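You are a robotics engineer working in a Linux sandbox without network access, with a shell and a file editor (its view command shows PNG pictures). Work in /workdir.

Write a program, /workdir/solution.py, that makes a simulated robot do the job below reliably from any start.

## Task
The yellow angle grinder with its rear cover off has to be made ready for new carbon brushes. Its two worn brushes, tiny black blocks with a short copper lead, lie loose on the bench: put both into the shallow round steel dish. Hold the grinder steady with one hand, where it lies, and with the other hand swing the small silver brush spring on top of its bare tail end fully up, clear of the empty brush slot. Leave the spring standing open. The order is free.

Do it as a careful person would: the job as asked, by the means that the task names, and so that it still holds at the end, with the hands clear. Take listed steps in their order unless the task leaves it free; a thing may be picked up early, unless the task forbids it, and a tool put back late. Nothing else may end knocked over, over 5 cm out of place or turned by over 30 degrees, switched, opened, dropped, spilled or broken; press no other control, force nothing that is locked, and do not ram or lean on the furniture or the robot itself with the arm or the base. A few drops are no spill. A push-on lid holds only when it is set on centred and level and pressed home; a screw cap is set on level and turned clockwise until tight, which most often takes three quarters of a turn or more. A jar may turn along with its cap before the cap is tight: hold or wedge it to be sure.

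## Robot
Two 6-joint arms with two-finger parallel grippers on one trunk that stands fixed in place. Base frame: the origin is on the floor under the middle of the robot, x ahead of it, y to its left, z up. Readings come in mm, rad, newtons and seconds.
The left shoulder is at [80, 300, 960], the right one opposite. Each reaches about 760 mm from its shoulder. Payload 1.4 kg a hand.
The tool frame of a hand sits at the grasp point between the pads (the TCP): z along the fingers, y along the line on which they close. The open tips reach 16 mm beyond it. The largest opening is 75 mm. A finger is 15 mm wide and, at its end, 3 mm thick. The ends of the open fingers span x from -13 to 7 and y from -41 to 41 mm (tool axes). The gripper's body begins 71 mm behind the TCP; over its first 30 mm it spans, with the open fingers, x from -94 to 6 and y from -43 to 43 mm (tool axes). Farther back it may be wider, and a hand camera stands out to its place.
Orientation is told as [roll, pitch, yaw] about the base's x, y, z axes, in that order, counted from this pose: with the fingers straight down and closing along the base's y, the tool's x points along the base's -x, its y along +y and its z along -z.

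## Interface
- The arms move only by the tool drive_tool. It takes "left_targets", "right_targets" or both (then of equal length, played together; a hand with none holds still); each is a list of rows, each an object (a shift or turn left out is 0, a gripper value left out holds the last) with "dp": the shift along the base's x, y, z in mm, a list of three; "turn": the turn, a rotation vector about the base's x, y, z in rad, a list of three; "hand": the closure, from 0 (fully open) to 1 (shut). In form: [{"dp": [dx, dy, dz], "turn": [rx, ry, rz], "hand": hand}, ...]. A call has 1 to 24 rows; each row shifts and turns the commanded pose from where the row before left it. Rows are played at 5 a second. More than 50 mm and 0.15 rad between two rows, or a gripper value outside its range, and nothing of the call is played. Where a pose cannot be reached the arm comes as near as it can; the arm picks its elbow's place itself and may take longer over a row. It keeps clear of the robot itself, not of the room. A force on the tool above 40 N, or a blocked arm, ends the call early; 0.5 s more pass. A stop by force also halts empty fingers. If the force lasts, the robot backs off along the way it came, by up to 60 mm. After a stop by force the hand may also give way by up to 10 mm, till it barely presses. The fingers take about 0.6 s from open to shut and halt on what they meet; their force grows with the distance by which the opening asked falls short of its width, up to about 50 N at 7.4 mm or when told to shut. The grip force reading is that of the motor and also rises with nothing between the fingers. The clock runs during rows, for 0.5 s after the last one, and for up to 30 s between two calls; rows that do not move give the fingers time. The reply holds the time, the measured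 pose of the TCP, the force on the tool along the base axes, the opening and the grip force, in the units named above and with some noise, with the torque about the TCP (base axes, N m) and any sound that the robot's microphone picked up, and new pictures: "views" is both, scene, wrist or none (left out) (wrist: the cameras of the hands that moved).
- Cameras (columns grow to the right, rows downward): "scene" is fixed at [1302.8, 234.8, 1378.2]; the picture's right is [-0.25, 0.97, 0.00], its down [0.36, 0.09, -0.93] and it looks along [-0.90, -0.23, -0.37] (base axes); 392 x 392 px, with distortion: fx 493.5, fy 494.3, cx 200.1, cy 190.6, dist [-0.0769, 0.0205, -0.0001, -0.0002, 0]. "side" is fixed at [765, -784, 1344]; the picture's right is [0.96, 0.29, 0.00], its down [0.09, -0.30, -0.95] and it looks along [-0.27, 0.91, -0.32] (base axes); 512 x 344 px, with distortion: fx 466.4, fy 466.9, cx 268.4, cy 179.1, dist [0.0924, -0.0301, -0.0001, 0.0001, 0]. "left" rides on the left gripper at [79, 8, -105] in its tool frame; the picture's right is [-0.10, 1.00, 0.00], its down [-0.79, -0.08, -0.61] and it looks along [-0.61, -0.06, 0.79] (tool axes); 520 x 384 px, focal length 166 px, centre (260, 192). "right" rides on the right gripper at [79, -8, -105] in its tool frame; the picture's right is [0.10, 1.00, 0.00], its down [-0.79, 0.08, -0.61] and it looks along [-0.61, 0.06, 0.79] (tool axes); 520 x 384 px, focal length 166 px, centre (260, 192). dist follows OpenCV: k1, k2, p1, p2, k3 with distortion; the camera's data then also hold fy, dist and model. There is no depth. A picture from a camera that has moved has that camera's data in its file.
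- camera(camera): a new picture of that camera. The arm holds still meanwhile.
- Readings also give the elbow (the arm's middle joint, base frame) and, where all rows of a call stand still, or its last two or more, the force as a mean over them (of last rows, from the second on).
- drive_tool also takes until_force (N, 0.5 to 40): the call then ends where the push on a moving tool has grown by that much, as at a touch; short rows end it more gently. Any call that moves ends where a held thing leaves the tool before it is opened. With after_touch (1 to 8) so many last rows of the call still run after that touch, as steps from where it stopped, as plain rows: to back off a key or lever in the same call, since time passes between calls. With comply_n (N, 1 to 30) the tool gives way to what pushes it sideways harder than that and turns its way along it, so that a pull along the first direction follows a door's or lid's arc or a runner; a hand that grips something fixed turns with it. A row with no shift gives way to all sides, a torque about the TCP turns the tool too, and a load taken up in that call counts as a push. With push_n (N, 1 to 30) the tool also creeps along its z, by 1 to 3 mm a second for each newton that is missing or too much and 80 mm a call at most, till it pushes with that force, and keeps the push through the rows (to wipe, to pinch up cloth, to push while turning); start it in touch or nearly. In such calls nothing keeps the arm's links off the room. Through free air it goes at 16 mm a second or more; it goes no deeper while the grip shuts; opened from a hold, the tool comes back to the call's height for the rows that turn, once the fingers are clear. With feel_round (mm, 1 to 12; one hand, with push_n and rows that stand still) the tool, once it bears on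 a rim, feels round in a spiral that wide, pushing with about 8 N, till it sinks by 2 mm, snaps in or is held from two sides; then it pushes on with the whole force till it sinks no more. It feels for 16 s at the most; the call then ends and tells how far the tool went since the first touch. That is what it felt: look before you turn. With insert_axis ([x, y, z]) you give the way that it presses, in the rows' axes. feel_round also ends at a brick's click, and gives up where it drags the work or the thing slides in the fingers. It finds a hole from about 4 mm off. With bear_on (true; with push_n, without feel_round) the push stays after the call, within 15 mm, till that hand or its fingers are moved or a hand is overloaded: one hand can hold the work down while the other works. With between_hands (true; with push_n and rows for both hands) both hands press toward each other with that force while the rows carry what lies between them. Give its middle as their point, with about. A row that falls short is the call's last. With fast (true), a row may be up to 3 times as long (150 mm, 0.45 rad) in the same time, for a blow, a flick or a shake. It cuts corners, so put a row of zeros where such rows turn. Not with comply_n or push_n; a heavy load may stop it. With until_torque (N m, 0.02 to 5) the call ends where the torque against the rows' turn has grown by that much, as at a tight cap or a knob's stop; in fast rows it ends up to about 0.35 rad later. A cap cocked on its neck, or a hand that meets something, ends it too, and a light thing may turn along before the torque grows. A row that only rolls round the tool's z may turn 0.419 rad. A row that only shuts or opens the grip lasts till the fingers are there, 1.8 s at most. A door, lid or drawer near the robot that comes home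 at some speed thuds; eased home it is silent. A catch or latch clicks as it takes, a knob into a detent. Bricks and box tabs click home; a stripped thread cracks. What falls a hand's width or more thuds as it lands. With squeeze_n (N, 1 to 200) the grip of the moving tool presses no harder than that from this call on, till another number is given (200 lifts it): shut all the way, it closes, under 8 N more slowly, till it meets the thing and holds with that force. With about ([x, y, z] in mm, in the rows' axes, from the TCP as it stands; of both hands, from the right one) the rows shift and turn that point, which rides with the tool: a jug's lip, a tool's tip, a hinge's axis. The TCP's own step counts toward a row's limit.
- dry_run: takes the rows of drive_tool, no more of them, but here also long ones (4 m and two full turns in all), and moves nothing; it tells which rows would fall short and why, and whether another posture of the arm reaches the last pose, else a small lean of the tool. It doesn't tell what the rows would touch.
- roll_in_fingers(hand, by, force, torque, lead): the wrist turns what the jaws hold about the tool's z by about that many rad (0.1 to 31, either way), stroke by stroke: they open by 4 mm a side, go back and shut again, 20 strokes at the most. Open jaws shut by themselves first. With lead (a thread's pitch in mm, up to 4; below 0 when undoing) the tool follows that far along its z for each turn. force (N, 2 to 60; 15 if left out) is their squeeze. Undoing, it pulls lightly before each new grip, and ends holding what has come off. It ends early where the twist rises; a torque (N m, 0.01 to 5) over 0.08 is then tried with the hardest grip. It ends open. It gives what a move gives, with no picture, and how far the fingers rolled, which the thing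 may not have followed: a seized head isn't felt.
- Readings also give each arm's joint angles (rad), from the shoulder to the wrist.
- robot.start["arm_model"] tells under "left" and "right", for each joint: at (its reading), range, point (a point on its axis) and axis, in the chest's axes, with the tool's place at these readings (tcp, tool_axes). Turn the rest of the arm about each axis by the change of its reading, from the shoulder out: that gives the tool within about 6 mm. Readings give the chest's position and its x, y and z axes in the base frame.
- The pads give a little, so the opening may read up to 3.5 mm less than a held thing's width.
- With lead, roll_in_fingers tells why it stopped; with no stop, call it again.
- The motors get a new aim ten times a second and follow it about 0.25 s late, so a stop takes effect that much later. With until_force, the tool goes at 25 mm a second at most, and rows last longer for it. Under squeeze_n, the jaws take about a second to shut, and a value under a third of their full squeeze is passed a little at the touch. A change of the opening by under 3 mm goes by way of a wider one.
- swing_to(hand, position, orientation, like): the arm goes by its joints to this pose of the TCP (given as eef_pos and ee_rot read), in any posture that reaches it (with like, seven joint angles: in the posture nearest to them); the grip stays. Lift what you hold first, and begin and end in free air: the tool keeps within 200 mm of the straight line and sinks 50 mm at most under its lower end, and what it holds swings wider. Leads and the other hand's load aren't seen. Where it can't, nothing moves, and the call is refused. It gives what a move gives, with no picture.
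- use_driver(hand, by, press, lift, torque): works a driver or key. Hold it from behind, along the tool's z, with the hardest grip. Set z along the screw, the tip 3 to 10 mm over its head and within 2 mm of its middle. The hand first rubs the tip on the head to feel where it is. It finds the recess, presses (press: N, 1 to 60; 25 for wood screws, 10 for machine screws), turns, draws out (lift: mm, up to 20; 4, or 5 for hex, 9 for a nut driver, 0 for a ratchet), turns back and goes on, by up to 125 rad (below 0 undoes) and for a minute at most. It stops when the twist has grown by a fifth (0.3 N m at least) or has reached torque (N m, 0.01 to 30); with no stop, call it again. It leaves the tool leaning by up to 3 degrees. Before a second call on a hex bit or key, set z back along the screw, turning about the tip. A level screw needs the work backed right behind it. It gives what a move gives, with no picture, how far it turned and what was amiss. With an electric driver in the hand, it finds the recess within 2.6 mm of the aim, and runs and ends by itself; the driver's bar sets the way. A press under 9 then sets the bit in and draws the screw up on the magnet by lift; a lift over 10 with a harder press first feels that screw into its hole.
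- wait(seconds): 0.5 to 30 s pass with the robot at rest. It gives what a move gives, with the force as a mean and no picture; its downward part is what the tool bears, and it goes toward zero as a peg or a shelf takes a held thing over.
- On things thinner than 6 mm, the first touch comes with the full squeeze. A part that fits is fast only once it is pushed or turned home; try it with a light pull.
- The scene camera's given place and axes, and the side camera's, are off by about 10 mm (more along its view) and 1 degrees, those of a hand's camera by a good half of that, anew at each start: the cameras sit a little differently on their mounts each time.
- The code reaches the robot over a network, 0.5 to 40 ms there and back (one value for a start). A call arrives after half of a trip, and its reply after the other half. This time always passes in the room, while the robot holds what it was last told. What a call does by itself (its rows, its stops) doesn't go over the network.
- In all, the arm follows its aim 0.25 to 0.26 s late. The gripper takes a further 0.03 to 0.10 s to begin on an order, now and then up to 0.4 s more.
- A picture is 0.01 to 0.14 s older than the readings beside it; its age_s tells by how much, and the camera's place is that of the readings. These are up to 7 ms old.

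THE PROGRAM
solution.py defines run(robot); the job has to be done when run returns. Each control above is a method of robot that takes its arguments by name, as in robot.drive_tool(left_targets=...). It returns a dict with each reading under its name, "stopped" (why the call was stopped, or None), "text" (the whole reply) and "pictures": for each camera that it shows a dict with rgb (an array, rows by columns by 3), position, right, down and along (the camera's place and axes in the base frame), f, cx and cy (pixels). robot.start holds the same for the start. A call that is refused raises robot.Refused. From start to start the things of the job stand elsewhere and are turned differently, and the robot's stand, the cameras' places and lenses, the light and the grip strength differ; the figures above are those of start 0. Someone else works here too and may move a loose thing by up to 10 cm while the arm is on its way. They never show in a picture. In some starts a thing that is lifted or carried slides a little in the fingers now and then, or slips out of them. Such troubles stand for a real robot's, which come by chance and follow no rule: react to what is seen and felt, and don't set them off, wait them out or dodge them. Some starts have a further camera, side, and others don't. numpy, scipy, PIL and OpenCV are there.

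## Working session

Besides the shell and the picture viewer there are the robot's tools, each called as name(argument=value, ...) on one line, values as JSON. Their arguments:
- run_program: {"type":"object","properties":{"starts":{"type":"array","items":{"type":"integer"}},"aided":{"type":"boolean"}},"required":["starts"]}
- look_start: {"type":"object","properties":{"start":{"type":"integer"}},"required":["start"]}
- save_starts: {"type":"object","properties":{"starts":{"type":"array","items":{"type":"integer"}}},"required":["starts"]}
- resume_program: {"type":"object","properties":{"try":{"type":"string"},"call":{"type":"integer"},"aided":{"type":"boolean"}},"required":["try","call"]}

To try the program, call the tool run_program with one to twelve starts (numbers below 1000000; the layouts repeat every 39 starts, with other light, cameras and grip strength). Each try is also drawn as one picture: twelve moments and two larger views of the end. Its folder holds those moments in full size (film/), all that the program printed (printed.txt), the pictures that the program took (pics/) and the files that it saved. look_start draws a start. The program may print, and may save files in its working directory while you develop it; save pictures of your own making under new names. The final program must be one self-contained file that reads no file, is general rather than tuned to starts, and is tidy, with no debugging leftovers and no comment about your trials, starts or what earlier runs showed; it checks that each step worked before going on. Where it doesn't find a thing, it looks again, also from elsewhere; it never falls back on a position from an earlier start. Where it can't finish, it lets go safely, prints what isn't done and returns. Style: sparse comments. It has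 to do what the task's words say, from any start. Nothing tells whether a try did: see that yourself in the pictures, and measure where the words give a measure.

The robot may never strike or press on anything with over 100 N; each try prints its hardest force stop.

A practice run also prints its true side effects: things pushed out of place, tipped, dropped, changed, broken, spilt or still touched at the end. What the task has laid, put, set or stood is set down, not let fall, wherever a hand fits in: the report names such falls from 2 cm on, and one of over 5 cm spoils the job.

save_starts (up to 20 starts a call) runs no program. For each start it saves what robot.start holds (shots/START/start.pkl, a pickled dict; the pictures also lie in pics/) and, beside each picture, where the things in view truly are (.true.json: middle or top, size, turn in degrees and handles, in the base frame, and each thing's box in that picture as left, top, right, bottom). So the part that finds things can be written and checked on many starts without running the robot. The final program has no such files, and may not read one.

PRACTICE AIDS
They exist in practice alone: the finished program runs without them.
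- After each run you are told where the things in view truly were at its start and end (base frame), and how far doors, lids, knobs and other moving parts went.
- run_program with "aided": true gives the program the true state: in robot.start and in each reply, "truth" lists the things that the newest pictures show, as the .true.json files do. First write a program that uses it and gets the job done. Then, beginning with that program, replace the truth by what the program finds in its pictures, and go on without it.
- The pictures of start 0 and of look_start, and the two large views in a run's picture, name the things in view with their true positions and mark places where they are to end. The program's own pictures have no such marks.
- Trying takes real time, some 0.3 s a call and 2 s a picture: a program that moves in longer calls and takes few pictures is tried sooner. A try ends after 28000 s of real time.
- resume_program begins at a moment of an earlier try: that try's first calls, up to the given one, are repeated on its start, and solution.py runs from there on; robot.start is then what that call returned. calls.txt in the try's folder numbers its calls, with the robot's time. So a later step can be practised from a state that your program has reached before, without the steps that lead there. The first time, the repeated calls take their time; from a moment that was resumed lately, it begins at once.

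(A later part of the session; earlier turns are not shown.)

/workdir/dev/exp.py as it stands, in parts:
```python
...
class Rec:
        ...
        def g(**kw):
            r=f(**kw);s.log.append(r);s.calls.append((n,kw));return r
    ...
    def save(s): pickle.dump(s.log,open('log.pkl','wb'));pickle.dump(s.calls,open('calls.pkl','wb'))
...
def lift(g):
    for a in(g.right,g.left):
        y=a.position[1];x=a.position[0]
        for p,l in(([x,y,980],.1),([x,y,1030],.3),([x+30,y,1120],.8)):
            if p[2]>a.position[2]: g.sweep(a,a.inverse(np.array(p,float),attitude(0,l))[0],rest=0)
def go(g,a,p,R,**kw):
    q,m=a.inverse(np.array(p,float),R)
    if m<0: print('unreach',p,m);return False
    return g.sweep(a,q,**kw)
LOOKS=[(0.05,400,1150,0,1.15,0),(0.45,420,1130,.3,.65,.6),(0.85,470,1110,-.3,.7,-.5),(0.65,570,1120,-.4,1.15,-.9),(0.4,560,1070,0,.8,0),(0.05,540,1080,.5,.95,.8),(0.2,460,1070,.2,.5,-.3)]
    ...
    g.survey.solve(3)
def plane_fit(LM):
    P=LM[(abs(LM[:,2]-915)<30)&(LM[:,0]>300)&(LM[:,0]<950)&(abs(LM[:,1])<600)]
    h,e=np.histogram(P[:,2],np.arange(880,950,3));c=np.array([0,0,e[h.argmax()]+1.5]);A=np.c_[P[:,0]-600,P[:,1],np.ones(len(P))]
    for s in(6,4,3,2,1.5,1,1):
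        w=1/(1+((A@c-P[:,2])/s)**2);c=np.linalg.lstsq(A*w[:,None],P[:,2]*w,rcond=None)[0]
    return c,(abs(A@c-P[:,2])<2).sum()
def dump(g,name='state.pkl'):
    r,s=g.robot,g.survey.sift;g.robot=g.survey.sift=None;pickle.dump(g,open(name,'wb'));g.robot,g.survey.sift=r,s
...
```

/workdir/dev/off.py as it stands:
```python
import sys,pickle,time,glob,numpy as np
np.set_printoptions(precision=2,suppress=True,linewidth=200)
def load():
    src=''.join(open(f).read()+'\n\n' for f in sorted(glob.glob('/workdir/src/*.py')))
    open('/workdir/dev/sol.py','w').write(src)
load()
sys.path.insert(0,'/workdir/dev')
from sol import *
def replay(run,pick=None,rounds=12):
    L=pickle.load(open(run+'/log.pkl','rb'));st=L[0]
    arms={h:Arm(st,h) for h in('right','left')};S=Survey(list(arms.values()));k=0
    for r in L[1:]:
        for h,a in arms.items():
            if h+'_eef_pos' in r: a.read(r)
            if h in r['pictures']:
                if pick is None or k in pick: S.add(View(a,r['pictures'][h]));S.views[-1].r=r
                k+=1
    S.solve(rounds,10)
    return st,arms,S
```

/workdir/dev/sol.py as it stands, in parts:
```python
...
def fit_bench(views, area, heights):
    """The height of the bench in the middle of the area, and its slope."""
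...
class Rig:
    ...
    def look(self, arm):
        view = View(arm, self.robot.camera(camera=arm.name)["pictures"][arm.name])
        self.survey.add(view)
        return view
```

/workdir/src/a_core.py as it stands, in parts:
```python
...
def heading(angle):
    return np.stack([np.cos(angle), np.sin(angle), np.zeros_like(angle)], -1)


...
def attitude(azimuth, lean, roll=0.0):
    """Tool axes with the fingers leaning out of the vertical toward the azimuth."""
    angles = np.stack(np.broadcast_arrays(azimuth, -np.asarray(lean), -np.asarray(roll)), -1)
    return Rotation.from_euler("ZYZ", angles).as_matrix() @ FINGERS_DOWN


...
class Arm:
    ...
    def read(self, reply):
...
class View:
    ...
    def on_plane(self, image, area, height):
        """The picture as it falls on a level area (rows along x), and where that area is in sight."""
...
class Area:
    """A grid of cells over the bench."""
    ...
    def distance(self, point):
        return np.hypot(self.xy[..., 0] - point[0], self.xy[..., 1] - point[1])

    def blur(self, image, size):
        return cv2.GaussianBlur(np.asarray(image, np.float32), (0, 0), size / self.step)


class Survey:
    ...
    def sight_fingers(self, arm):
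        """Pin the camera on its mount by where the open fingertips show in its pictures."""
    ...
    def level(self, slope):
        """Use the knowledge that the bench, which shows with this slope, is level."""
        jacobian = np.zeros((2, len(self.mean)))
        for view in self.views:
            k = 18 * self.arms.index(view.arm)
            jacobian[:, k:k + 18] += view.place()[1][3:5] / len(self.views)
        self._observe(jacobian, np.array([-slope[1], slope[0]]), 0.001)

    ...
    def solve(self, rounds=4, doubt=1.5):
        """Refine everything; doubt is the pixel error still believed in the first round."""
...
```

```bash
cd /workdir; python - <<'E'
s=open('dev/exp.py').read()
import re
i=s.index('LOOKS=');j=s.index('def plane_fit')
s=s[:i]+'''LOOKS=[(0.3,350,1120,-.7,1.3,-1.0),(0.1,470,1100,.6,.6,-1.2),(0.1,510,1110,.3,.6,-1.5),(0,660,1120,.5,1.3,-1.1),(0.5,540,1110,-.2,.8,-1.5),(0.45,500,1100,0,.7,0),(0.4,510,1120,-.6,.7,1.3),(0.7,510,1120,-.3,1.2,1.5),(0,380,1110,.6,.7,1.5)]
def first(g):
    lift(g)
    for a,sg in((g.left,-1),(g.right,1)):
        for az,r,z,yaw,lean,roll in LOOKS if sg>0 else [LOOKS[k] for k in(0,1,4,5,6,8)]:
            p=a.points[0]*[1,1,0]+r*heading(sg*az)+[0,0,z]
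            if go(g,a,p,attitude(sg*(az+yaw),lean,sg*roll),rest=2): g.look(a)
def calibrate(S):
    S.solve(12,10)
    for a in S.arms:S.sight_fingers(a)
    S.solve(2)
    h,sl=fit_bench(S.views,Area((350,-450),(850,450),3),np.arange(840,1000,4.))
    for k in range(2):
        h,sl=fit_bench(S.views,Area((350,-450),(850,450),2),h+np.arange(-14,15,2.))
        if k==0:S.level(sl);S.solve(4)
    return h,sl
'''+s[j:]
open('dev/exp.py','w').write(s)
E
cat > solution.py <<'E'
import sys;sys.path.insert(0,'/workdir/dev')
from exp import *
def run(robot):
    rec=Rec(robot);g=Rig(rec);first(g);rec.save()
    g.bench,sl=calibrate(g.survey)
    print([v.support for v in g.survey.views],g.bench,np.degrees(sl),len(rec.log))
    dump(g)
E
```

```text
(no output)
```

run_program(starts=[1,10,14,34,38,6,13,19], aided=true)

```text
start 1: the program ran to its end; ended at 54 s after 36 calls; force stops 0; side effects: none; picture: runs/013_start1/film.png
truly, at the start (base frame, mm): worn carbon brush middle [660.0, -75.0, 927.0], turned 63.0 degrees; steel parts dish middle [665.0, 30.0, 941.0], turned -90.0 degrees; used carbon brush middle [650.0, -126.0, 927.0], turned -90.0 degrees; angle grinder middle [531.0, 132.0, 959.0], turned 0.0 degrees; solder spool middle [509.0, 392.0, 938.0], turned -90.0 degrees; rear cover middle [530.0, -291.0, 950.0], turned 1.0 degrees; worn grinding disc middle [530.0, 248.0, 938.0], turned -90.0 degrees; disc guard middle [540.0, 219.0, 940.0], turned to -0.0 degrees (shut -40.0, open 40.0); spindle lock button middle [520.0, 207.0, 1002.0], slid to -0.0 (shut 0.0, open 4.0); cross-head screwdriver middle [519.0, -113.0, 928.0], turned -66.0 degrees; tape lock slider middle [599.0, 384.0, 937.0], slid to 0.0 (shut 0.0, open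 6.0); grinder switch middle [565.0, 121.0, 963.0], slid to -0.0 (shut 0.0, open 12.0); grinder cord middle [629.0, -381.0, 929.0]; tape measure middle [635.0, 381.0, 937.0], turned -87.0 degrees; side handle middle [464.0, 610.0, 941.0], turned 172.0 degrees; soldering gun middle [587.0, 607.0, 936.0], turned -103.0 degrees
truly, at the end (base frame, mm): worn carbon brush middle [660.0, -75.0, 927.0], turned 63.0 degrees; steel parts dish middle [665.0, 30.0, 941.0], turned -90.0 degrees; used carbon brush middle [650.0, -126.0, 927.0], turned -90.0 degrees; angle grinder middle [531.0, 132.0, 959.0], turned 0.0 degrees; spindle lock button middle [520.0, 207.0, 1002.0], slid to -0.0 (shut 0.0, open 4.0); guard clamp lever middle [509.0, 271.0, 955.0], turned to -0.0 degrees (shut 0.0, open 70.0); rear cover middle [530.0, -291.0, 950.0], turned 1.0 degrees; worn grinding disc middle [530.0, 248.0, 938.0], turned -90.0 degrees; solder spool middle [509.0, 392.0, 938.0], turned -90.0 degrees; disc guard middle [540.0, 219.0, 940.0], turned to -0.0 degrees (shut -40.0, open 40.0); tape lock slider middle [599.0, 384.0, 937.0], slid to 0.0 (shut 0.0, open 6.0); cross-head screwdriver middle [519.0, -113.0, 928.0], turned -66.0 degrees; grinder switch middle [565.0, 121.0, 963.0], slid to -0.0 (shut 0.0, open 12.0); tape measure middle [635.0, 381.0, 937.0], turned -87.0 degrees; grinder cord middle [629.0, -381.0, 929.0]; blue lead middle [690.0, 266.0, 921.0], turned -76.0 degrees
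truly, parts that move: disc guard turns from -40 (shut) to 40 (open) degrees: -0 at the start, -0 to -0 on the way, -0 at the end; spindle lock button slides from 0 (shut) to 4 (open) mm: -0 at the start, -0 to -0 on the way, -0 at the end; tape lock slider slides from 0 (shut) to 6 (open) mm: 0 at the start, 0 to 0 on the way, 0 at the end; grinder switch slides from 0 (shut) to 12 (open) mm: -0 at the start, -0 to -0 on the way, -0 at the end; guard clamp lever turns from 0 (shut) to 70 (open) degrees: -0 at the start, -0 to -0 on the way, -0 at the end; tape hook slides from 0 (shut) to 48 (open) mm: -0 at the start, -0 to -0 on the way, -0 at the end; brush box flap turns from 0 (shut) to 130 (open) degrees: -0 at the start, -0 to -0 on the way, -0 at the end; spare switch rocker turns from -10 (shut) to 10 (open) degrees: -10 at the start, -10 to -10 on the way, -10 at the end
[111, 22, 123, 193, 188, 96, 112, 192, 208, 120, 184, 116, 107, 208, 73] 919.1763205590889 [-0.23  0.04] 37

start 10: the program ran to its end; ended at 52 s after 32 calls; force stops 0; side effects: none; picture: runs/013_start10/film.png
truly, at the start (base frame, mm): worn carbon brush middle [546.0, -50.0, 927.0], turned -85.0 degrees; steel parts dish middle [534.0, 73.0, 941.0], turned 91.0 degrees; used carbon brush middle [500.0, -76.0, 927.0], turned -90.0 degrees; angle grinder middle [381.0, 182.0, 959.0], turned 0.0 degrees; spindle lock button middle [370.0, 257.0, 1002.0], slid to -0.0 (shut 0.0, open 4.0); guard clamp lever middle [359.0, 321.0, 955.0], turned to -0.0 degrees (shut 0.0, open 70.0); worn grinding disc middle [380.0, 298.0, 938.0], turned -90.0 degrees; disc guard middle [390.0, 269.0, 940.0], turned to -0.0 degrees (shut -40.0, open 40.0); solder spool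 middle [359.0, 442.0, 938.0], turned -90.0 degrees; grinder switch middle [415.0, 171.0, 963.0], slid to -0.0 (shut 0.0, open 12.0); tape measure middle [485.0, 431.0, 937.0], turned -87.0 degrees; blue lead middle [540.0, 316.0, 921.0], turned -76.0 degrees; spare switch middle [545.0, 390.0, 927.0], turned -80.0 degrees; rear cover middle [380.0, -241.0, 950.0], turned 1.0 degrees; steel rod middle [503.0, -457.0, 923.0], turned -96.0 degrees; grinder cord middle [479.0, -331.0, 929.0]
truly, at the end (base frame, mm): worn carbon brush middle [546.0, -50.0, 927.0], turned -85.0 degrees; steel parts dish middle [534.0, 73.0, 941.0], turned 91.0 degrees; used carbon brush middle [500.0, -76.0, 927.0], turned -90.0 degrees; angle grinder middle [381.0, 182.0, 959.0], turned 0.0 degrees; spindle lock button middle [370.0, 257.0, 1002.0], slid to -0.0 (shut 0.0, open 4.0); guard clamp lever middle [359.0, 321.0, 955.0], turned to -0.0 degrees (shut 0.0, open 70.0); disc guard middle [390.0, 269.0, 940.0], turned to -0.0 degrees (shut -40.0, open 40.0); worn grinding disc middle [380.0, 298.0, 938.0], turned -90.0 degrees; rear cover middle [380.0, -241.0, 950.0], turned 1.0 degrees; grinder switch middle [415.0, 171.0, 963.0], slid to -0.0 (shut 0.0, open 12.0); grinder cord middle [479.0, -331.0, 929.0]; blue lead middle [540.0, 316.0, 921.0], turned -76.0 degrees; tape lock slider middle [449.0, 434.0, 937.0], slid to 0.0 (shut 0.0, open 6.0); tape measure middle [485.0, 431.0, 937.0], turned -87.0 degrees; spare switch middle [545.0, 390.0, 927.0], turned -80.0 degrees; tape hook middle [453.0, 448.0, 937.0], slid to -0.0 (shut 0.0, open 48.0)
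truly, parts that move: spindle lock button slides from 0 (shut) to 4 (open) mm: -0 at the start, -0 to -0 on the way, -0 at the end; guard clamp lever turns from 0 (shut) to 70 (open) degrees: -0 at the start, -0 to -0 on the way, -0 at the end; disc guard turns from -40 (shut) to 40 (open) degrees: -0 at the start, -0 to -0 on the way, -0 at the end; grinder switch slides from 0 (shut) to 12 (open) mm: -0 at the start, -0 to -0 on the way, -0 at the end; brush box flap turns from 0 (shut) to 130 (open) degrees: -0 at the start, -0 to -0 on the way, -0 at the end; upper brush spring turns from 0 (shut) to 80 (open) degrees: 0 at the start, 0 to 0 on the way, 0 at the end; tape lock slider slides from 0 (shut) to 6 (open) mm: 0 at the start, 0 to 0 on the way, 0 at the end; tape hook slides from 0 (shut) to 48 (open) mm: -0 at the start, -0 to -0 on the way, -0 at the end
[134, 39, 113, 175, 125, 121, 95, 211, 208, 116, 144, 142, 140, 164, 142] 919.0319158824504 [-0.4   0.11] 33

start 14: the program ran to its end; ended at 53 s after 36 calls; force stops 0; side effects: none; picture: runs/013_start14/film.png
truly, at the start (base frame, mm): worn carbon brush middle [787.0, -50.0, 927.0], turned 13.0 degrees; steel parts dish middle [720.0, 68.0, 941.0], turned 4.0 degrees; used carbon brush middle [700.0, -76.0, 927.0], turned -90.0 degrees; angle grinder middle [581.0, 182.0, 959.0], turned 0.0 degrees; guard clamp lever middle [559.0, 321.0, 955.0], turned to -0.0 degrees (shut 0.0, open 70.0); worn grinding disc middle [580.0, 298.0, 938.0], turned -90.0 degrees; disc guard middle [590.0, 269.0, 940.0], turned to -0.0 degrees (shut -40.0, open 40.0); rear cover middle [580.0, -241.0, 950.0], turned 1.0 degrees; spindle lock button middle [570.0, 257.0, 1002.0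], slid to -0.0 (shut 0.0, open 4.0); solder spool middle [559.0, 442.0, 938.0], turned -90.0 degrees; grinder switch middle [615.0, 171.0, 963.0], slid to -0.0 (shut 0.0, open 12.0); cross-head screwdriver middle [569.0, -63.0, 928.0], turned -66.0 degrees; grinder cord middle [679.0, -331.0, 929.0]; tape lock slider middle [649.0, 434.0, 937.0], slid to 0.0 (shut 0.0, open 6.0); tape hook middle [653.0, 448.0, 937.0], slid to -0.0 (shut 0.0, open 48.0); tape measure middle [685.0, 431.0, 937.0], turned -87.0 degrees
truly, at the end (base frame, mm): worn carbon brush middle [787.0, -50.0, 927.0], turned 13.0 degrees; steel parts dish middle [720.0, 68.0, 941.0], turned 4.0 degrees; used carbon brush middle [700.0, -76.0, 927.0], turned -90.0 degrees; angle grinder middle [581.0, 182.0, 959.0], turned 0.0 degrees; spindle lock button middle [570.0, 257.0, 1002.0], slid to -0.0 (shut 0.0, open 4.0); guard clamp lever middle [559.0, 321.0, 955.0], turned to -0.0 degrees (shut 0.0, open 70.0); rear cover middle [580.0, -241.0, 950.0], turned 1.0 degrees; worn grinding disc middle [580.0, 298.0, 938.0], turned -90.0 degrees; disc guard middle [590.0, 269.0, 940.0], turned to -0.0 degrees (shut -40.0, open 40.0); solder spool middle [559.0, 442.0, 938.0], turned -90.0 degrees; grinder switch middle [615.0, 171.0, 963.0], slid to -0.0 (shut 0.0, open 12.0); cross-head screwdriver middle [569.0, -63.0, 928.0], turned -66.0 degrees; grinder cord middle [679.0, -331.0, 929.0]; tape measure middle [685.0, 431.0, 937.0], turned -87.0 degrees; blue lead middle [740.0, 316.0, 921.0], turned -76.0 degrees; steel rod middle [703.0, -457.0, 923.0], turned -96.0 degrees
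truly, parts that move: guard clamp lever turns from 0 (shut) to 70 (open) degrees: -0 at the start, -0 to -0 on the way, -0 at the end; disc guard turns from -40 (shut) to 40 (open) degrees: -0 at the start, -0 to -0 on the way, -0 at the end; spindle lock button slides from 0 (shut) to 4 (open) mm: -0 at the start, -0 to -0 on the way, -0 at the end; grinder switch slides from 0 (shut) to 12 (open) mm: -0 at the start, -0 to -0 on the way, -0 at the end; tape lock slider slides from 0 (shut) to 6 (open) mm: 0 at the start, 0 to 0 on the way, 0 at the end; tape hook slides from 0 (shut) to 48 (open) mm: -0 at the start, -0 to -0 on the way, -0 at the end; brush box flap turns from 0 (shut) to 130 (open) degrees: -0 at the start, -0 to -0 on the way, -0 at the end; upper brush spring turns from 0 (shut) to 80 (open) degrees: 0 at the start, 0 to 0 on the way, 0 at the end
[129, 24, 91, 106, 137, 59, 102, 173, 188, 110, 124, 107, 121, 168, 97] 919.4485243066886 [-0.22 -0.  ] 37

start 34: the program ran to its end; ended at 54 s after 36 calls; force stops 0; side effects: none; picture: runs/013_start34/film.png
truly, at the start (base frame, mm): worn carbon brush middle [723.0, -206.0, 927.0], turned -64.0 degrees; steel parts dish middle [669.0, -60.0, 941.0], turned -178.0 degrees; used carbon brush middle [650.0, -226.0, 927.0], turned -90.0 degrees; angle grinder middle [531.0, 32.0, 959.0], turned 0.0 degrees; solder spool middle [509.0, 292.0, 938.0], turned -90.0 degrees; cross-head screwdriver middle [519.0, -213.0, 928.0], turned -66.0 degrees; rear cover middle [530.0, -391.0, 950.0], turned 1.0 degrees; guard clamp lever middle [509.0, 171.0, 955.0], turned to -0.0 degrees (shut 0.0, open 70.0); side handle middle [464.0, 510.0, 941.0], turned 172.0 degrees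; worn grinding disc middle [530.0, 148.0, 938.0], turned -90.0 degrees; grinder spindle middle [530.0, 147.0, 940.0], turned to 0.0 degrees (shut 0.0, open 360.0); soldering gun middle [587.0, 507.0, 936.0], turned -103.0 degrees; disc guard middle [540.0, 119.0, 940.0], turned to -0.0 degrees (shut -40.0, open 40.0); soldering gun trigger middle [568.0, 459.0, 938.0], slid to -0.0 (shut 0.0, open 6.0); spindle lock button middle [520.0, 107.0, 1002.0], slid to -0.0 (shut 0.0, open 4.0); tape measure middle [635.0, 281.0, 937.0], turned -87.0 degrees
truly, at the end (base frame, mm): worn carbon brush middle [723.0, -206.0, 927.0], turned -64.0 degrees; steel parts dish middle [669.0, -60.0, 941.0], turned -178.0 degrees; used carbon brush middle [650.0, -226.0, 927.0], turned -90.0 degrees; angle grinder middle [531.0, 32.0, 959.0], turned 0.0 degrees; solder spool middle [509.0, 292.0, 938.0], turned -90.0 degrees; rear cover middle [530.0, -391.0, 950.0], turned 1.0 degrees; cross-head screwdriver middle [519.0, -213.0, 928.0], turned -66.0 degrees; guard clamp lever middle [509.0, 171.0, 955.0], turned to -0.0 degrees (shut 0.0, open 70.0); tape lock slider middle [599.0, 284.0, 937.0], slid to 0.0 (shut 0.0, open 6.0); spindle lock button middle [520.0, 107.0, 1002.0], slid to -0.0 (shut 0.0, open 4.0); soldering gun middle [587.0, 507.0, 936.0], turned -103.0 degrees; worn grinding disc middle [530.0, 148.0, 938.0], turned -90.0 degrees; side handle middle [464.0, 510.0, 941.0], turned 172.0 degrees; soldering gun trigger middle [568.0, 459.0, 938.0], slid to -0.0 (shut 0.0, open 6.0); tape measure middle [635.0, 281.0, 937.0], turned -87.0 degrees; disc guard middle [540.0, 119.0, 940.0], turned to -0.0 degrees (shut -40.0, open 40.0)
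truly, parts that move: guard clamp lever turns from 0 (shut) to 70 (open) degrees: -0 at the start, -0 to -0 on the way, -0 at the end; grinder spindle turns from 0 (shut) to 360 (open) degrees: 0 at the start, 0 to 0 on the way, 0 at the end; disc guard turns from -40 (shut) to 40 (open) degrees: -0 at the start, -0 to -0 on the way, -0 at the end; soldering gun trigger slides from 0 (shut) to 6 (open) mm: -0 at the start, -0 to -0 on the way, -0 at the end; spindle lock button slides from 0 (shut) to 4 (open) mm: -0 at the start, -0 to -0 on the way, -0 at the end; grinder switch slides from 0 (shut) to 12 (open) mm: -0 at the start, -0 to -0 on the way, -0 at the end; tape lock slider slides from 0 (shut) to 6 (open) mm: 0 at the start, 0 to 0 on the way, 0 at the end; tape hook slides from 0 (shut) to 48 (open) mm: -0 at the start, -0 to -0 on the way, -0 at the end
[143, 60, 152, 147, 194, 84, 114, 233, 245, 163, 152, 109, 161, 185, 125] 918.2970999453327 [-0.31  0.14] 37

start 38: the program ran to its end; ended at 55 s after 36 calls; force stops 0; side effects: none; picture: runs/013_start38/film.png
truly, at the start (base frame, mm): worn carbon brush middle [736.0, -42.0, 927.0], turned 112.0 degrees; steel parts dish middle [675.0, 55.0, 941.0], turned 180.0 degrees; used carbon brush middle [650.0, -126.0, 927.0], turned -90.0 degrees; angle grinder middle [531.0, 132.0, 959.0], turned 0.0 degrees; solder spool middle [509.0, 392.0, 938.0], turned -90.0 degrees; rear cover middle [530.0, -291.0, 950.0], turned 1.0 degrees; worn grinding disc middle [530.0, 248.0, 938.0], turned -90.0 degrees; disc guard middle [540.0, 219.0, 940.0], turned to -0.0 degrees (shut -40.0, open 40.0); spindle lock button middle [520.0, 207.0, 1002.0], slid to -0.0 (shut 0.0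, open 4.0); cover screw middle [519.0, -458.0, 923.0], turned -140.0 degrees; cross-head screwdriver middle [519.0, -113.0, 928.0], turned -66.0 degrees; grinder switch middle [565.0, 121.0, 963.0], slid to -0.0 (shut 0.0, open 12.0); grinder cord middle [629.0, -381.0, 929.0]; tape measure middle [635.0, 381.0, 937.0], turned -87.0 degrees; side handle middle [464.0, 610.0, 941.0], turned 172.0 degrees; soldering gun middle [587.0, 607.0, 936.0], turned -103.0 degrees
truly, at the end (base frame, mm): worn carbon brush middle [736.0, -42.0, 927.0], turned 112.0 degrees; steel parts dish middle [675.0, 55.0, 941.0], turned 180.0 degrees; used carbon brush middle [650.0, -126.0, 927.0], turned -90.0 degrees; angle grinder middle [531.0, 132.0, 959.0], turned 0.0 degrees; spindle lock button middle [520.0, 207.0, 1002.0], slid to -0.0 (shut 0.0, open 4.0); guard clamp lever middle [509.0, 271.0, 955.0], turned to -0.0 degrees (shut 0.0, open 70.0); rear cover middle [530.0, -291.0, 950.0], turned 1.0 degrees; worn grinding disc middle [530.0, 248.0, 938.0], turned -90.0 degrees; solder spool middle [509.0, 392.0, 938.0], turned -90.0 degrees; disc guard middle [540.0, 219.0, 940.0], turned to -0.0 degrees (shut -40.0, open 40.0); cross-head screwdriver middle [519.0, -113.0, 928.0], turned -66.0 degrees; tape lock slider middle [599.0, 384.0, 937.0], slid to 0.0 (shut 0.0, open 6.0); grinder switch middle [565.0, 121.0, 963.0], slid to -0.0 (shut 0.0, open 12.0); tape measure middle [635.0, 381.0, 937.0], turned -87.0 degrees; grinder cord middle [629.0, -381.0, 929.0]; blue lead middle [690.0, 266.0, 921.0], turned -76.0 degrees
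truly, parts that move: disc guard turns from -40 (shut) to 40 (open) degrees: -0 at the start, -0 to -0 on the way, -0 at the end; spindle lock button slides from 0 (shut) to 4 (open) mm: -0 at the start, -0 to -0 on the way, -0 at the end; grinder switch slides from 0 (shut) to 12 (open) mm: -0 at the start, -0 to -0 on the way, -0 at the end; guard clamp lever turns from 0 (shut) to 70 (open) degrees: -0 at the start, -0 to -0 on the way, -0 at the end; tape lock slider slides from 0 (shut) to 6 (open) mm: 0 at the start, 0 to 0 on the way, 0 at the end; tape hook slides from 0 (shut) to 48 (open) mm: -0 at the start, -0 to -0 on the way, -0 at the end; brush box flap turns from 0 (shut) to 130 (open) degrees: -0 at the start, -0 to -0 on the way, -0 at the end; spare switch rocker turns from -10 (shut) to 10 (open) degrees: -10 at the start, -10 to -10 on the way, -10 at the end
[97, 39, 102, 139, 84, 75, 78, 207, 239, 92, 86, 122, 98, 109, 62] 915.6724726373353 [-0.23  0.15] 37

start 6: the program ran to its end; ended at 54 s after 36 calls; force stops 0; side effects: none; picture: runs/013_start6/film.png
truly, at the start (base frame, mm): worn carbon brush middle [657.0, -236.0, 927.0], turned -79.0 degrees; steel parts dish middle [674.0, -2.0, 941.0], turned -94.0 degrees; used carbon brush middle [650.0, -176.0, 927.0], turned -90.0 degrees; angle grinder middle [531.0, 82.0, 959.0], turned 0.0 degrees; solder spool middle [509.0, 342.0, 938.0], turned -90.0 degrees; guard clamp lever middle [509.0, 221.0, 955.0], turned to -0.0 degrees (shut 0.0, open 70.0); rear cover middle [530.0, -341.0, 950.0], turned 1.0 degrees; worn grinding disc middle [530.0, 198.0, 938.0], turned -90.0 degrees; cross-head screwdriver middle [519.0, -163.0, 928.0], turned -66.0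 degrees; disc guard middle [540.0, 169.0, 940.0], turned to -0.0 degrees (shut -40.0, open 40.0); spindle lock button middle [520.0, 157.0, 1002.0], slid to -0.0 (shut 0.0, open 4.0); cover screw middle [519.0, -508.0, 923.0], turned -140.0 degrees; side handle middle [464.0, 560.0, 941.0], turned 172.0 degrees; soldering gun middle [587.0, 557.0, 936.0], turned -103.0 degrees; tape measure middle [635.0, 331.0, 937.0], turned -87.0 degrees; grinder cord middle [629.0, -431.0, 929.0]
truly, at the end (base frame, mm): worn carbon brush middle [657.0, -236.0, 927.0], turned -79.0 degrees; steel parts dish middle [674.0, -2.0, 941.0], turned -94.0 degrees; used carbon brush middle [650.0, -176.0, 927.0], turned -90.0 degrees; angle grinder middle [531.0, 82.0, 959.0], turned 0.0 degrees; rear cover middle [530.0, -341.0, 950.0], turned 1.0 degrees; solder spool middle [509.0, 342.0, 938.0], turned -90.0 degrees; guard clamp lever middle [509.0, 221.0, 955.0], turned to -0.0 degrees (shut 0.0, open 70.0); spindle lock button middle [520.0, 157.0, 1002.0], slid to -0.0 (shut 0.0, open 4.0); worn grinding disc middle [530.0, 198.0, 938.0], turned -90.0 degrees; cross-head screwdriver middle [519.0, -163.0, 928.0], turned -66.0 degrees; tape lock slider middle [599.0, 334.0, 937.0], slid to 0.0 (shut 0.0, open 6.0); disc guard middle [540.0, 169.0, 940.0], turned to -0.0 degrees (shut -40.0, open 40.0); tape measure middle [635.0, 331.0, 937.0], turned -87.0 degrees; soldering gun middle [587.0, 557.0, 936.0], turned -103.0 degrees; grinder cord middle [629.0, -431.0, 929.0]; grinder switch middle [565.0, 71.0, 963.0], slid to -0.0 (shut 0.0, open 12.0)
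truly, parts that move: guard clamp lever turns from 0 (shut) to 70 (open) degrees: -0 at the start, -0 to -0 on the way, -0 at the end; disc guard turns from -40 (shut) to 40 (open) degrees: -0 at the start, -0 to -0 on the way, -0 at the end; spindle lock button slides from 0 (shut) to 4 (open) mm: -0 at the start, -0 to -0 on the way, -0 at the end; grinder switch slides from 0 (shut) to 12 (open) mm: -0 at the start, -0 to -0 on the way, -0 at the end; tape lock slider slides from 0 (shut) to 6 (open) mm: 0 at the start, 0 to 0 on the way, 0 at the end; tape hook slides from 0 (shut) to 48 (open) mm: -0 at the start, -0 to -0 on the way, -0 at the end; spare switch rocker turns from -10 (shut) to 10 (open) degrees: -10 at the start, -10 to -10 on the way, -10 at the end; brush box flap turns from 0 (shut) to 130 (open) degrees: -0 at the start, -0 to -0 on the way, -0 at the end
[113, 56, 102, 121, 92, 58, 72, 193, 210, 100, 98, 104, 76, 117, 78] 919.137285498857 [-0.27  0.05] 37

start 13: the program ran to its end; ended at 54 s after 36 calls; force stops 0; side effects: none; picture: runs/013_start13/film.png
truly, at the start (base frame, mm): worn carbon brush middle [709.0, -41.0, 927.0], turned 149.0 degrees; steel parts dish middle [715.0, 80.0, 941.0], turned -90.0 degrees; used carbon brush middle [700.0, -76.0, 927.0], turned -90.0 degrees; angle grinder middle [581.0, 182.0, 959.0], turned 0.0 degrees; worn grinding disc middle [580.0, 298.0, 938.0], turned -90.0 degrees; disc guard middle [590.0, 269.0, 940.0], turned to -0.0 degrees (shut -40.0, open 40.0); rear cover middle [580.0, -241.0, 950.0], turned 1.0 degrees; spindle lock button middle [570.0, 257.0, 1002.0], slid to -0.0 (shut 0.0, open 4.0); solder spool middle [559.0, 442.0, 938.0], turned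 -90.0 degrees; grinder switch middle [615.0, 171.0, 963.0], slid to -0.0 (shut 0.0, open 12.0); cross-head screwdriver middle [569.0, -63.0, 928.0], turned -66.0 degrees; grinder cord middle [679.0, -331.0, 929.0]; tape lock slider middle [649.0, 434.0, 937.0], slid to 0.0 (shut 0.0, open 6.0); tape hook middle [653.0, 448.0, 937.0], slid to -0.0 (shut 0.0, open 48.0); tape measure middle [685.0, 431.0, 937.0], turned -87.0 degrees; blue lead middle [740.0, 316.0, 921.0], turned -76.0 degrees
truly, at the end (base frame, mm): worn carbon brush middle [709.0, -41.0, 927.0], turned 149.0 degrees; steel parts dish middle [715.0, 80.0, 941.0], turned -90.0 degrees; used carbon brush middle [700.0, -76.0, 927.0], turned -90.0 degrees; angle grinder middle [581.0, 182.0, 959.0], turned 0.0 degrees; spindle lock button middle [570.0, 257.0, 1002.0], slid to -0.0 (shut 0.0, open 4.0); guard clamp lever middle [559.0, 321.0, 955.0], turned to -0.0 degrees (shut 0.0, open 70.0); worn grinding disc middle [580.0, 298.0, 938.0], turned -90.0 degrees; rear cover middle [580.0, -241.0, 950.0], turned 1.0 degrees; disc guard middle [590.0, 269.0, 940.0], turned to -0.0 degrees (shut -40.0, open 40.0); solder spool middle [559.0, 442.0, 938.0], turned -90.0 degrees; grinder switch middle [615.0, 171.0, 963.0], slid to -0.0 (shut 0.0, open 12.0); grinder cord middle [679.0, -331.0, 929.0]; cross-head screwdriver middle [569.0, -63.0, 928.0], turned -66.0 degrees; tape measure middle [685.0, 431.0, 937.0], turned -87.0 degrees; blue lead middle [740.0, 316.0, 921.0], turned -76.0 degrees; steel rod middle [703.0, -457.0, 923.0], turned -96.0 degrees
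truly, parts that move: disc guard turns from -40 (shut) to 40 (open) degrees: -0 at the start, -0 to -0 on the way, -0 at the end; spindle lock button slides from 0 (shut) to 4 (open) mm: -0 at the start, -0 to -0 on the way, -0 at the end; grinder switch slides from 0 (shut) to 12 (open) mm: -0 at the start, -0 to -0 on the way, -0 at the end; tape lock slider slides from 0 (shut) to 6 (open) mm: 0 at the start, 0 to 0 on the way, 0 at the end; tape hook slides from 0 (shut) to 48 (open) mm: -0 at the start, -0 to -0 on the way, -0 at the end; guard clamp lever turns from 0 (shut) to 70 (open) degrees: -0 at the start, -0 to -0 on the way, -0 at the end; brush box flap turns from 0 (shut) to 130 (open) degrees: -0 at the start, -0 to -0 on the way, -0 at the end; upper brush spring turns from 0 (shut) to 80 (open) degrees: 0 at the start, 0 to 0 on the way, 0 at the end
[144, 43, 173, 170, 161, 110, 120, 305, 311, 129, 219, 133, 160, 181, 141] 922.272346706216 [-0.23  0.08] 37

start 19: the program ran to its end; ended at 54 s after 36 calls; force stops 0; side effects: none; picture: runs/013_start19/film.png
truly, at the start (base frame, mm): worn carbon brush middle [602.0, -179.0, 927.0], turned -84.0 degrees; steel parts dish middle [670.0, -12.0, 941.0], turned 0.0 degrees; used carbon brush middle [650.0, -126.0, 927.0], turned -90.0 degrees; angle grinder middle [531.0, 132.0, 959.0], turned 0.0 degrees; solder spool middle [509.0, 392.0, 938.0], turned -90.0 degrees; rear cover middle [530.0, -291.0, 950.0], turned 1.0 degrees; worn grinding disc middle [530.0, 248.0, 938.0], turned -90.0 degrees; disc guard middle [540.0, 219.0, 940.0], turned to -0.0 degrees (shut -40.0, open 40.0); spindle lock button middle [520.0, 207.0, 1002.0], slid to -0.0 (shut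 0.0, open 4.0); cover screw middle [519.0, -458.0, 923.0], turned -140.0 degrees; cross-head screwdriver middle [519.0, -113.0, 928.0], turned -66.0 degrees; grinder switch middle [565.0, 121.0, 963.0], slid to -0.0 (shut 0.0, open 12.0); grinder cord middle [629.0, -381.0, 929.0]; tape measure middle [635.0, 381.0, 937.0], turned -87.0 degrees; side handle middle [464.0, 610.0, 941.0], turned 172.0 degrees; soldering gun middle [587.0, 607.0, 936.0], turned -103.0 degrees
truly, at the end (base frame, mm): worn carbon brush middle [602.0, -179.0, 927.0], turned -84.0 degrees; steel parts dish middle [670.0, -12.0, 941.0], turned 0.0 degrees; used carbon brush middle [650.0, -126.0, 927.0], turned -90.0 degrees; angle grinder middle [531.0, 132.0, 959.0], turned 0.0 degrees; spindle lock button middle [520.0, 207.0, 1002.0], slid to -0.0 (shut 0.0, open 4.0); guard clamp lever middle [509.0, 271.0, 955.0], turned to -0.0 degrees (shut 0.0, open 70.0); rear cover middle [530.0, -291.0, 950.0], turned 1.0 degrees; worn grinding disc middle [530.0, 248.0, 938.0], turned -90.0 degrees; solder spool middle [509.0, 392.0, 938.0], turned -90.0 degrees; disc guard middle [540.0, 219.0, 940.0], turned to -0.0 degrees (shut -40.0, open 40.0); cross-head screwdriver middle [519.0, -113.0, 928.0], turned -66.0 degrees; tape lock slider middle [599.0, 384.0, 937.0], slid to 0.0 (shut 0.0, open 6.0); tape hook middle [603.0, 398.0, 937.0], slid to -0.0 (shut 0.0, open 48.0); cover screw middle [519.0, -458.0, 923.0], turned -140.0 degrees; grinder switch middle [565.0, 121.0, 963.0], slid to -0.0 (shut 0.0, open 12.0); tape measure middle [635.0, 381.0, 937.0], turned -87.0 degrees
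truly, parts that move: disc guard turns from -40 (shut) to 40 (open) degrees: -0 at the start, -0 to -0 on the way, -0 at the end; spindle lock button slides from 0 (shut) to 4 (open) mm: -0 at the start, -0 to -0 on the way, -0 at the end; grinder switch slides from 0 (shut) to 12 (open) mm: -0 at the start, -0 to -0 on the way, -0 at the end; guard clamp lever turns from 0 (shut) to 70 (open) degrees: -0 at the start, -0 to -0 on the way, -0 at the end; tape lock slider slides from 0 (shut) to 6 (open) mm: 0 at the start, 0 to 0 on the way, 0 at the end; tape hook slides from 0 (shut) to 48 (open) mm: -0 at the start, -0 to -0 on the way, -0 at the end; brush box flap turns from 0 (shut) to 130 (open) degrees: -0 at the start, -0 to -0 on the way, -0 at the end; spare switch rocker turns from -10 (shut) to 10 (open) degrees: -10 at the start, -10 to -10 on the way, -10 at the end
[115, 45, 148, 174, 148, 93, 120, 248, 278, 141, 119, 143, 104, 234, 97] 920.9685223300884 [-0.1   0.02] 37
```

```bash
cd /workdir/dev; cat >> exp.py <<'E'
def truths(s):
    import json;T={}
    for f in glob.glob('/workdir/shots/%d/pics/*.true.json'%(s%39)):
        d=json.load(open(f));d=d if isinstance(d,list) else d.get('things',d)
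        for t in d: T[t['name']]=t
    return T
SETS=(1,10,14,34,38,6,13,19)
def state(s,run='013'): return pickle.load(open('/workdir/runs/%s_start%d/state.pkl'%(run,s),'rb'))
E
cat > t21.py <<'E'
from exp import *
def stack(views,images,area,h):
    V=[];W=[]
    for v,im in zip(views,images):
        val,seen=v.on_plane(im,area,h);dz=v.position[2]-h;D=np.hypot(area.distance(v.position),dz)
        V.append(val);W.append(seen*(dz/D)*(200/D)**2)
    return np.array(V),np.array(W,np.float32)
def wmed(V,W,q=.5):
    o=V.argsort(0);c=np.take_along_axis(W,o,0).cumsum(0);k=(c<q*c[-1]).sum(0)
    return np.take_along_axis(np.take_along_axis(V,o,0),k[None].clip(0,len(V)-1),0)[0]
if __name__=='__main__':
  out=[]
  for s in SETS[:4]:
    g=state(s);T=truths(s);G=T['angle grinder']['centre'];A=Area((G[0]-60,G[1]-480),(G[0]+260,G[1]+20),1);W=g.survey.views
    t=time.time()
    V,w=stack(W,[v.light for v in W],A,g.bench+2);m=wmed(V-np.array([A.blur(x,10) for x in V]),w)
    warm=[np.log(np.maximum(v.rgb.astype(np.float32)@np.float32([.8,.8,-.9]),0)+15) for v in W]
    best=-9
    for h in range(2,17,2):
        V,w=stack(W,warm,A,g.bench+h);best=np.maximum(best,wmed(np.array([A.blur(x,1.2)-A.blur(x,7) for x in V]),w,.4))
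    print(time.time()-t)
    im=np.hstack([(128+m*250).clip(0,255)[::-1,::-1],(best*300).clip(0,255)[::-1,::-1]]).astype(np.uint8);im=cv2.cvtColor(im,cv2.COLOR_GRAY2BGR)
    for n in('used','worn'):
        c=T[n+' carbon brush']['centre']
        for o in(0,501):cv2.circle(im,(int(G[1]+20-c[1])+o,int(G[0]+260-c[0])),20,(0,255,0))
    out.append(im)
  cv2.imwrite('m1.png',np.vstack(out))
E
python t21.py
```

```text
2.7479796409606934
2.413072347640991
2.3371591567993164
2.2137553691864014
```

View /workdir/dev/m1.png

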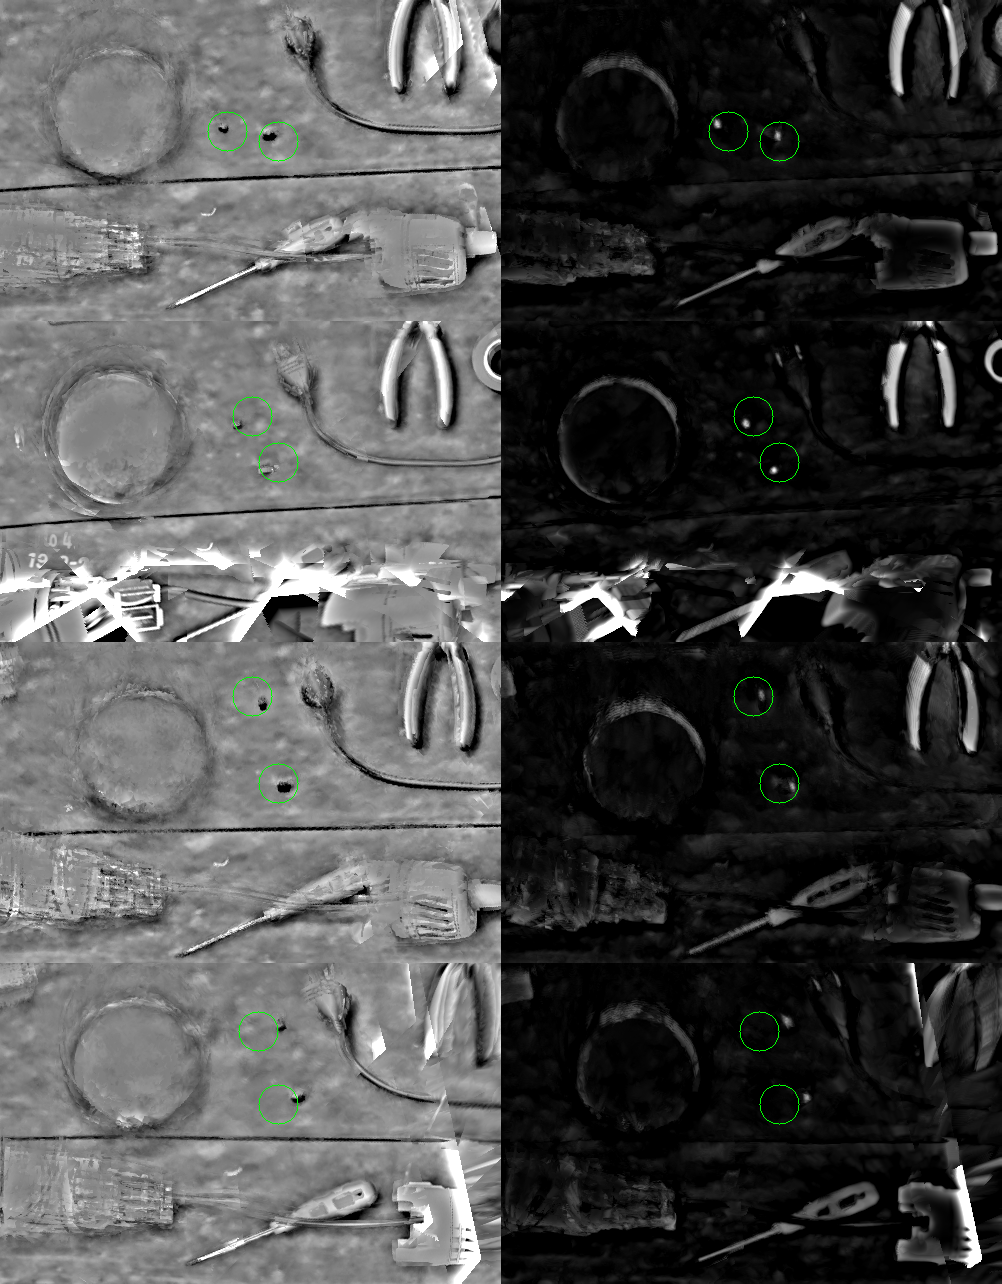

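```bash
cd /workdir/dev; cat > t22.py <<'E'
from t21 import *
def prep(v):
    c=np.log(v.rgb+np.float32(10))-np.log(cv2.medianBlur(v.rgb,41)+np.float32(10))
    v.brass=c@np.float32([.9,.7,-.9]);v.carbon=c@np.float32([-1.2,-.4,.6]);v.c=c
def ring(m,A,r,k):
    S=np.array([ndimage.shift(m,np.round(r*heading(a)[:2]/A.step),order=0,mode='nearest') for a in np.arange(12)*np.pi/6]);return np.sort(S,0)[-k]
def cands(W,A,bench):
    T=np.full(A.shape,-9.);H=T*0
    for h in range(2,17,2):
        V,w=stack(W,[v.brass for v in W],A,bench+h);m=A.blur((V.clip(-.3,1.)*w).sum(0)/(w.sum(0)+.2),1.)
        t=m-ring(m,A,8,1).clip(0);H[t>T]=h;T=np.maximum(T,t)
    V,w=stack(W,[v.carbon for v in W],A,bench+2);m=A.blur((V.clip(-.1,.8)*w).sum(0)/(w.sum(0)+.2),1.5);B=m-ring(m,A,11,2).clip(0)
    V,w=stack(W,[abs(v.c).mean(2) for v in W],A,bench);busy=(V*w).sum(0)/(w.sum(0)+.01)
    out=[]
    for i,j in np.argwhere((T==ndimage.maximum_filter(T,15))&(T>.04)):
        d=A.distance(A.xy[i,j]);b=np.where(d<14,B,-9);k=np.unravel_index(b.argmax(),b.shape)
        out.append((np.sqrt(T[i,j]*max(b[k],0)),T[i,j],b[k],H[i,j],np.percentile(busy[(d>15)&(d<30)],60),*A.xy[k],w.sum(0)[k]))
    return np.array(sorted(out,reverse=True))
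if __name__=='__main__':
  for s in SETS:
    g=state(s);T=truths(s);A=Area((300,-520),(860,300),1.25);W=[v for v in g.survey.views if v.arm is g.right]
    for v in W:prep(v)
    t=time.time();C=cands(W,A,g.bench);print(s,time.time()-t,[T[n+' carbon brush']['centre'][:2] for n in('used','worn')],np.degrees(np.sqrt(np.diag(np.linalg.inv(g.survey.learnt)))[[0,18]]));print(C[:6])
E
python t22.py
```

```text
1 3.227522850036621 [[650.0, -126.0], [660.0, -75.0]] [0.06 0.07]
[[   0.54    0.53    0.56   12.      0.07  653.75 -118.75    1.71]
 [   0.47    0.56    0.39   14.      0.09  661.25  -72.5     1.51]
 [   0.24    0.24    0.23   14.      0.06  426.25   -3.75    0.97]
 [   0.2     0.22    0.18    8.      0.41  516.25   81.25    0.96]
 [   0.19    0.13    0.27    6.      0.08  425.     81.25    1.33]
 [   0.19    0.18    0.19   10.      0.18  565.   -315.      1.49]]
10 2.7601029872894287 [[500.0, -76.0], [546.0, -50.0]] [0.07 0.07]
[[   0.51    0.73    0.35   14.      0.07  490.    -63.75    2.79]
 [   0.45    0.65    0.31   14.      0.05  535.    -36.25    2.48]
 [   0.27    0.22    0.33    2.      0.24  347.5  -262.5     1.36]
 [   0.23    0.25    0.2    10.      0.46  571.25 -318.75    1.25]
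 [   0.22    0.19    0.26   12.      0.31  597.5  -292.5     1.34]
 [   0.22    0.29    0.17    2.      0.04  358.75  -58.75    0.4 ]]
14 2.860508441925049 [[700.0, -76.0], [787.0, -50.0]] [0.07 0.08]
[[   0.48    0.42    0.55   12.      0.07  695.    -82.5     1.32]
 [   0.43    0.32    0.56   12.      0.09  777.5   -61.25    0.92]
 [   0.19    0.22    0.17   16.      0.64  767.5  -325.      0.85]
 [   0.19    0.11    0.31    8.      0.47  795.   -317.5     0.72]
 [   0.17    0.2     0.15   12.      0.04  377.5   -71.25    0.44]
 [   0.17    0.14    0.21   10.      0.27  561.25  -82.5     2.55]]
34 2.8343729972839355 [[650.0, -226.0], [723.0, -206.0]] [0.06 0.07]
[[   0.47    0.5     0.43   12.      0.06  653.75 -246.25    1.6 ]
 [   0.42    0.42    0.42   12.      0.06  726.25 -230.      1.15]
 [   0.25    0.2     0.33   16.      0.2   533.75 -370.      1.3 ]
 [   0.22    0.2     0.24    6.      0.13  525.   -417.5     0.56]
 [   0.21    0.24    0.19   16.      0.12  441.25   93.75    0.91]
 [   0.19    0.16    0.24   14.      0.21  716.25  205.      0.33]]
38 2.9998176097869873 [[650.0, -126.0], [736.0, -42.0]] [0.08 0.08]
[[   0.49    0.5     0.47   12.      0.07  647.5  -138.75    1.67]
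 [   0.34    0.36    0.32   12.      0.18  735.    -66.25    0.99]
 [   0.22    0.2     0.24   16.      0.46  561.25   52.5     0.74]
 [   0.2     0.21    0.2    12.      0.25  513.75 -338.75    1.55]
 [   0.2     0.18    0.22   10.      0.02  355.    -63.75    0.33]
 [   0.19    0.11    0.33    8.      0.21  553.75 -333.75    1.38]]
6 2.5785036087036133 [[650.0, -176.0], [657.0, -236.0]] [0.08 0.09]
[[   0.44    0.45    0.42    6.      0.09  510.   -390.      0.53]
 [   0.42    0.5     0.35   12.      0.06  638.75 -181.25    1.56]
 [   0.36    0.29    0.45   12.      0.06  541.25 -387.5     0.53]
 [   0.34    0.59    0.19   12.      0.09  645.   -243.75    1.79]
 [   0.32    0.33    0.31   14.      0.12  505.   -387.5     0.59]
 [   0.25    0.29    0.22   16.      0.07  417.5   -26.25    1.37]]
13 2.4950430393218994 [[700.0, -76.0], [709.0, -41.0]] [0.06 0.07]
[[  0.38   0.31   0.45  12.     0.07 698.75 -71.25   1.17]
 [  0.29   0.35   0.24  14.     0.06 708.75 -41.25   1.04]
 [  0.14   0.09   0.22   8.     0.05 386.25 -61.25   0.49]
 [  0.13   0.1    0.17  14.     0.12 470.    -3.75   1.71]
 [  0.13   0.1    0.17  14.     0.07 441.25   3.75   1.17]
 [  0.12   0.07   0.22  12.     0.03 386.25 -61.25   0.49]]
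19 2.6867570877075195 [[650.0, -126.0], [602.0, -179.0]] [0.07 0.07]
[[   0.47    0.45    0.5    12.      0.07  643.75 -128.75    1.84]
 [   0.27    0.25    0.29   14.      0.16  550.   -325.      1.59]
 [   0.27    0.33    0.22   14.      0.07  417.5    -8.75    1.47]
 [   0.24    0.42    0.13   14.      0.09  597.5  -182.5     1.91]
 [   0.2     0.22    0.19   14.      0.2   510.   -327.5     1.79]
 [   0.2     0.11    0.35   12.      0.12  686.25 -308.75    0.84]]
```

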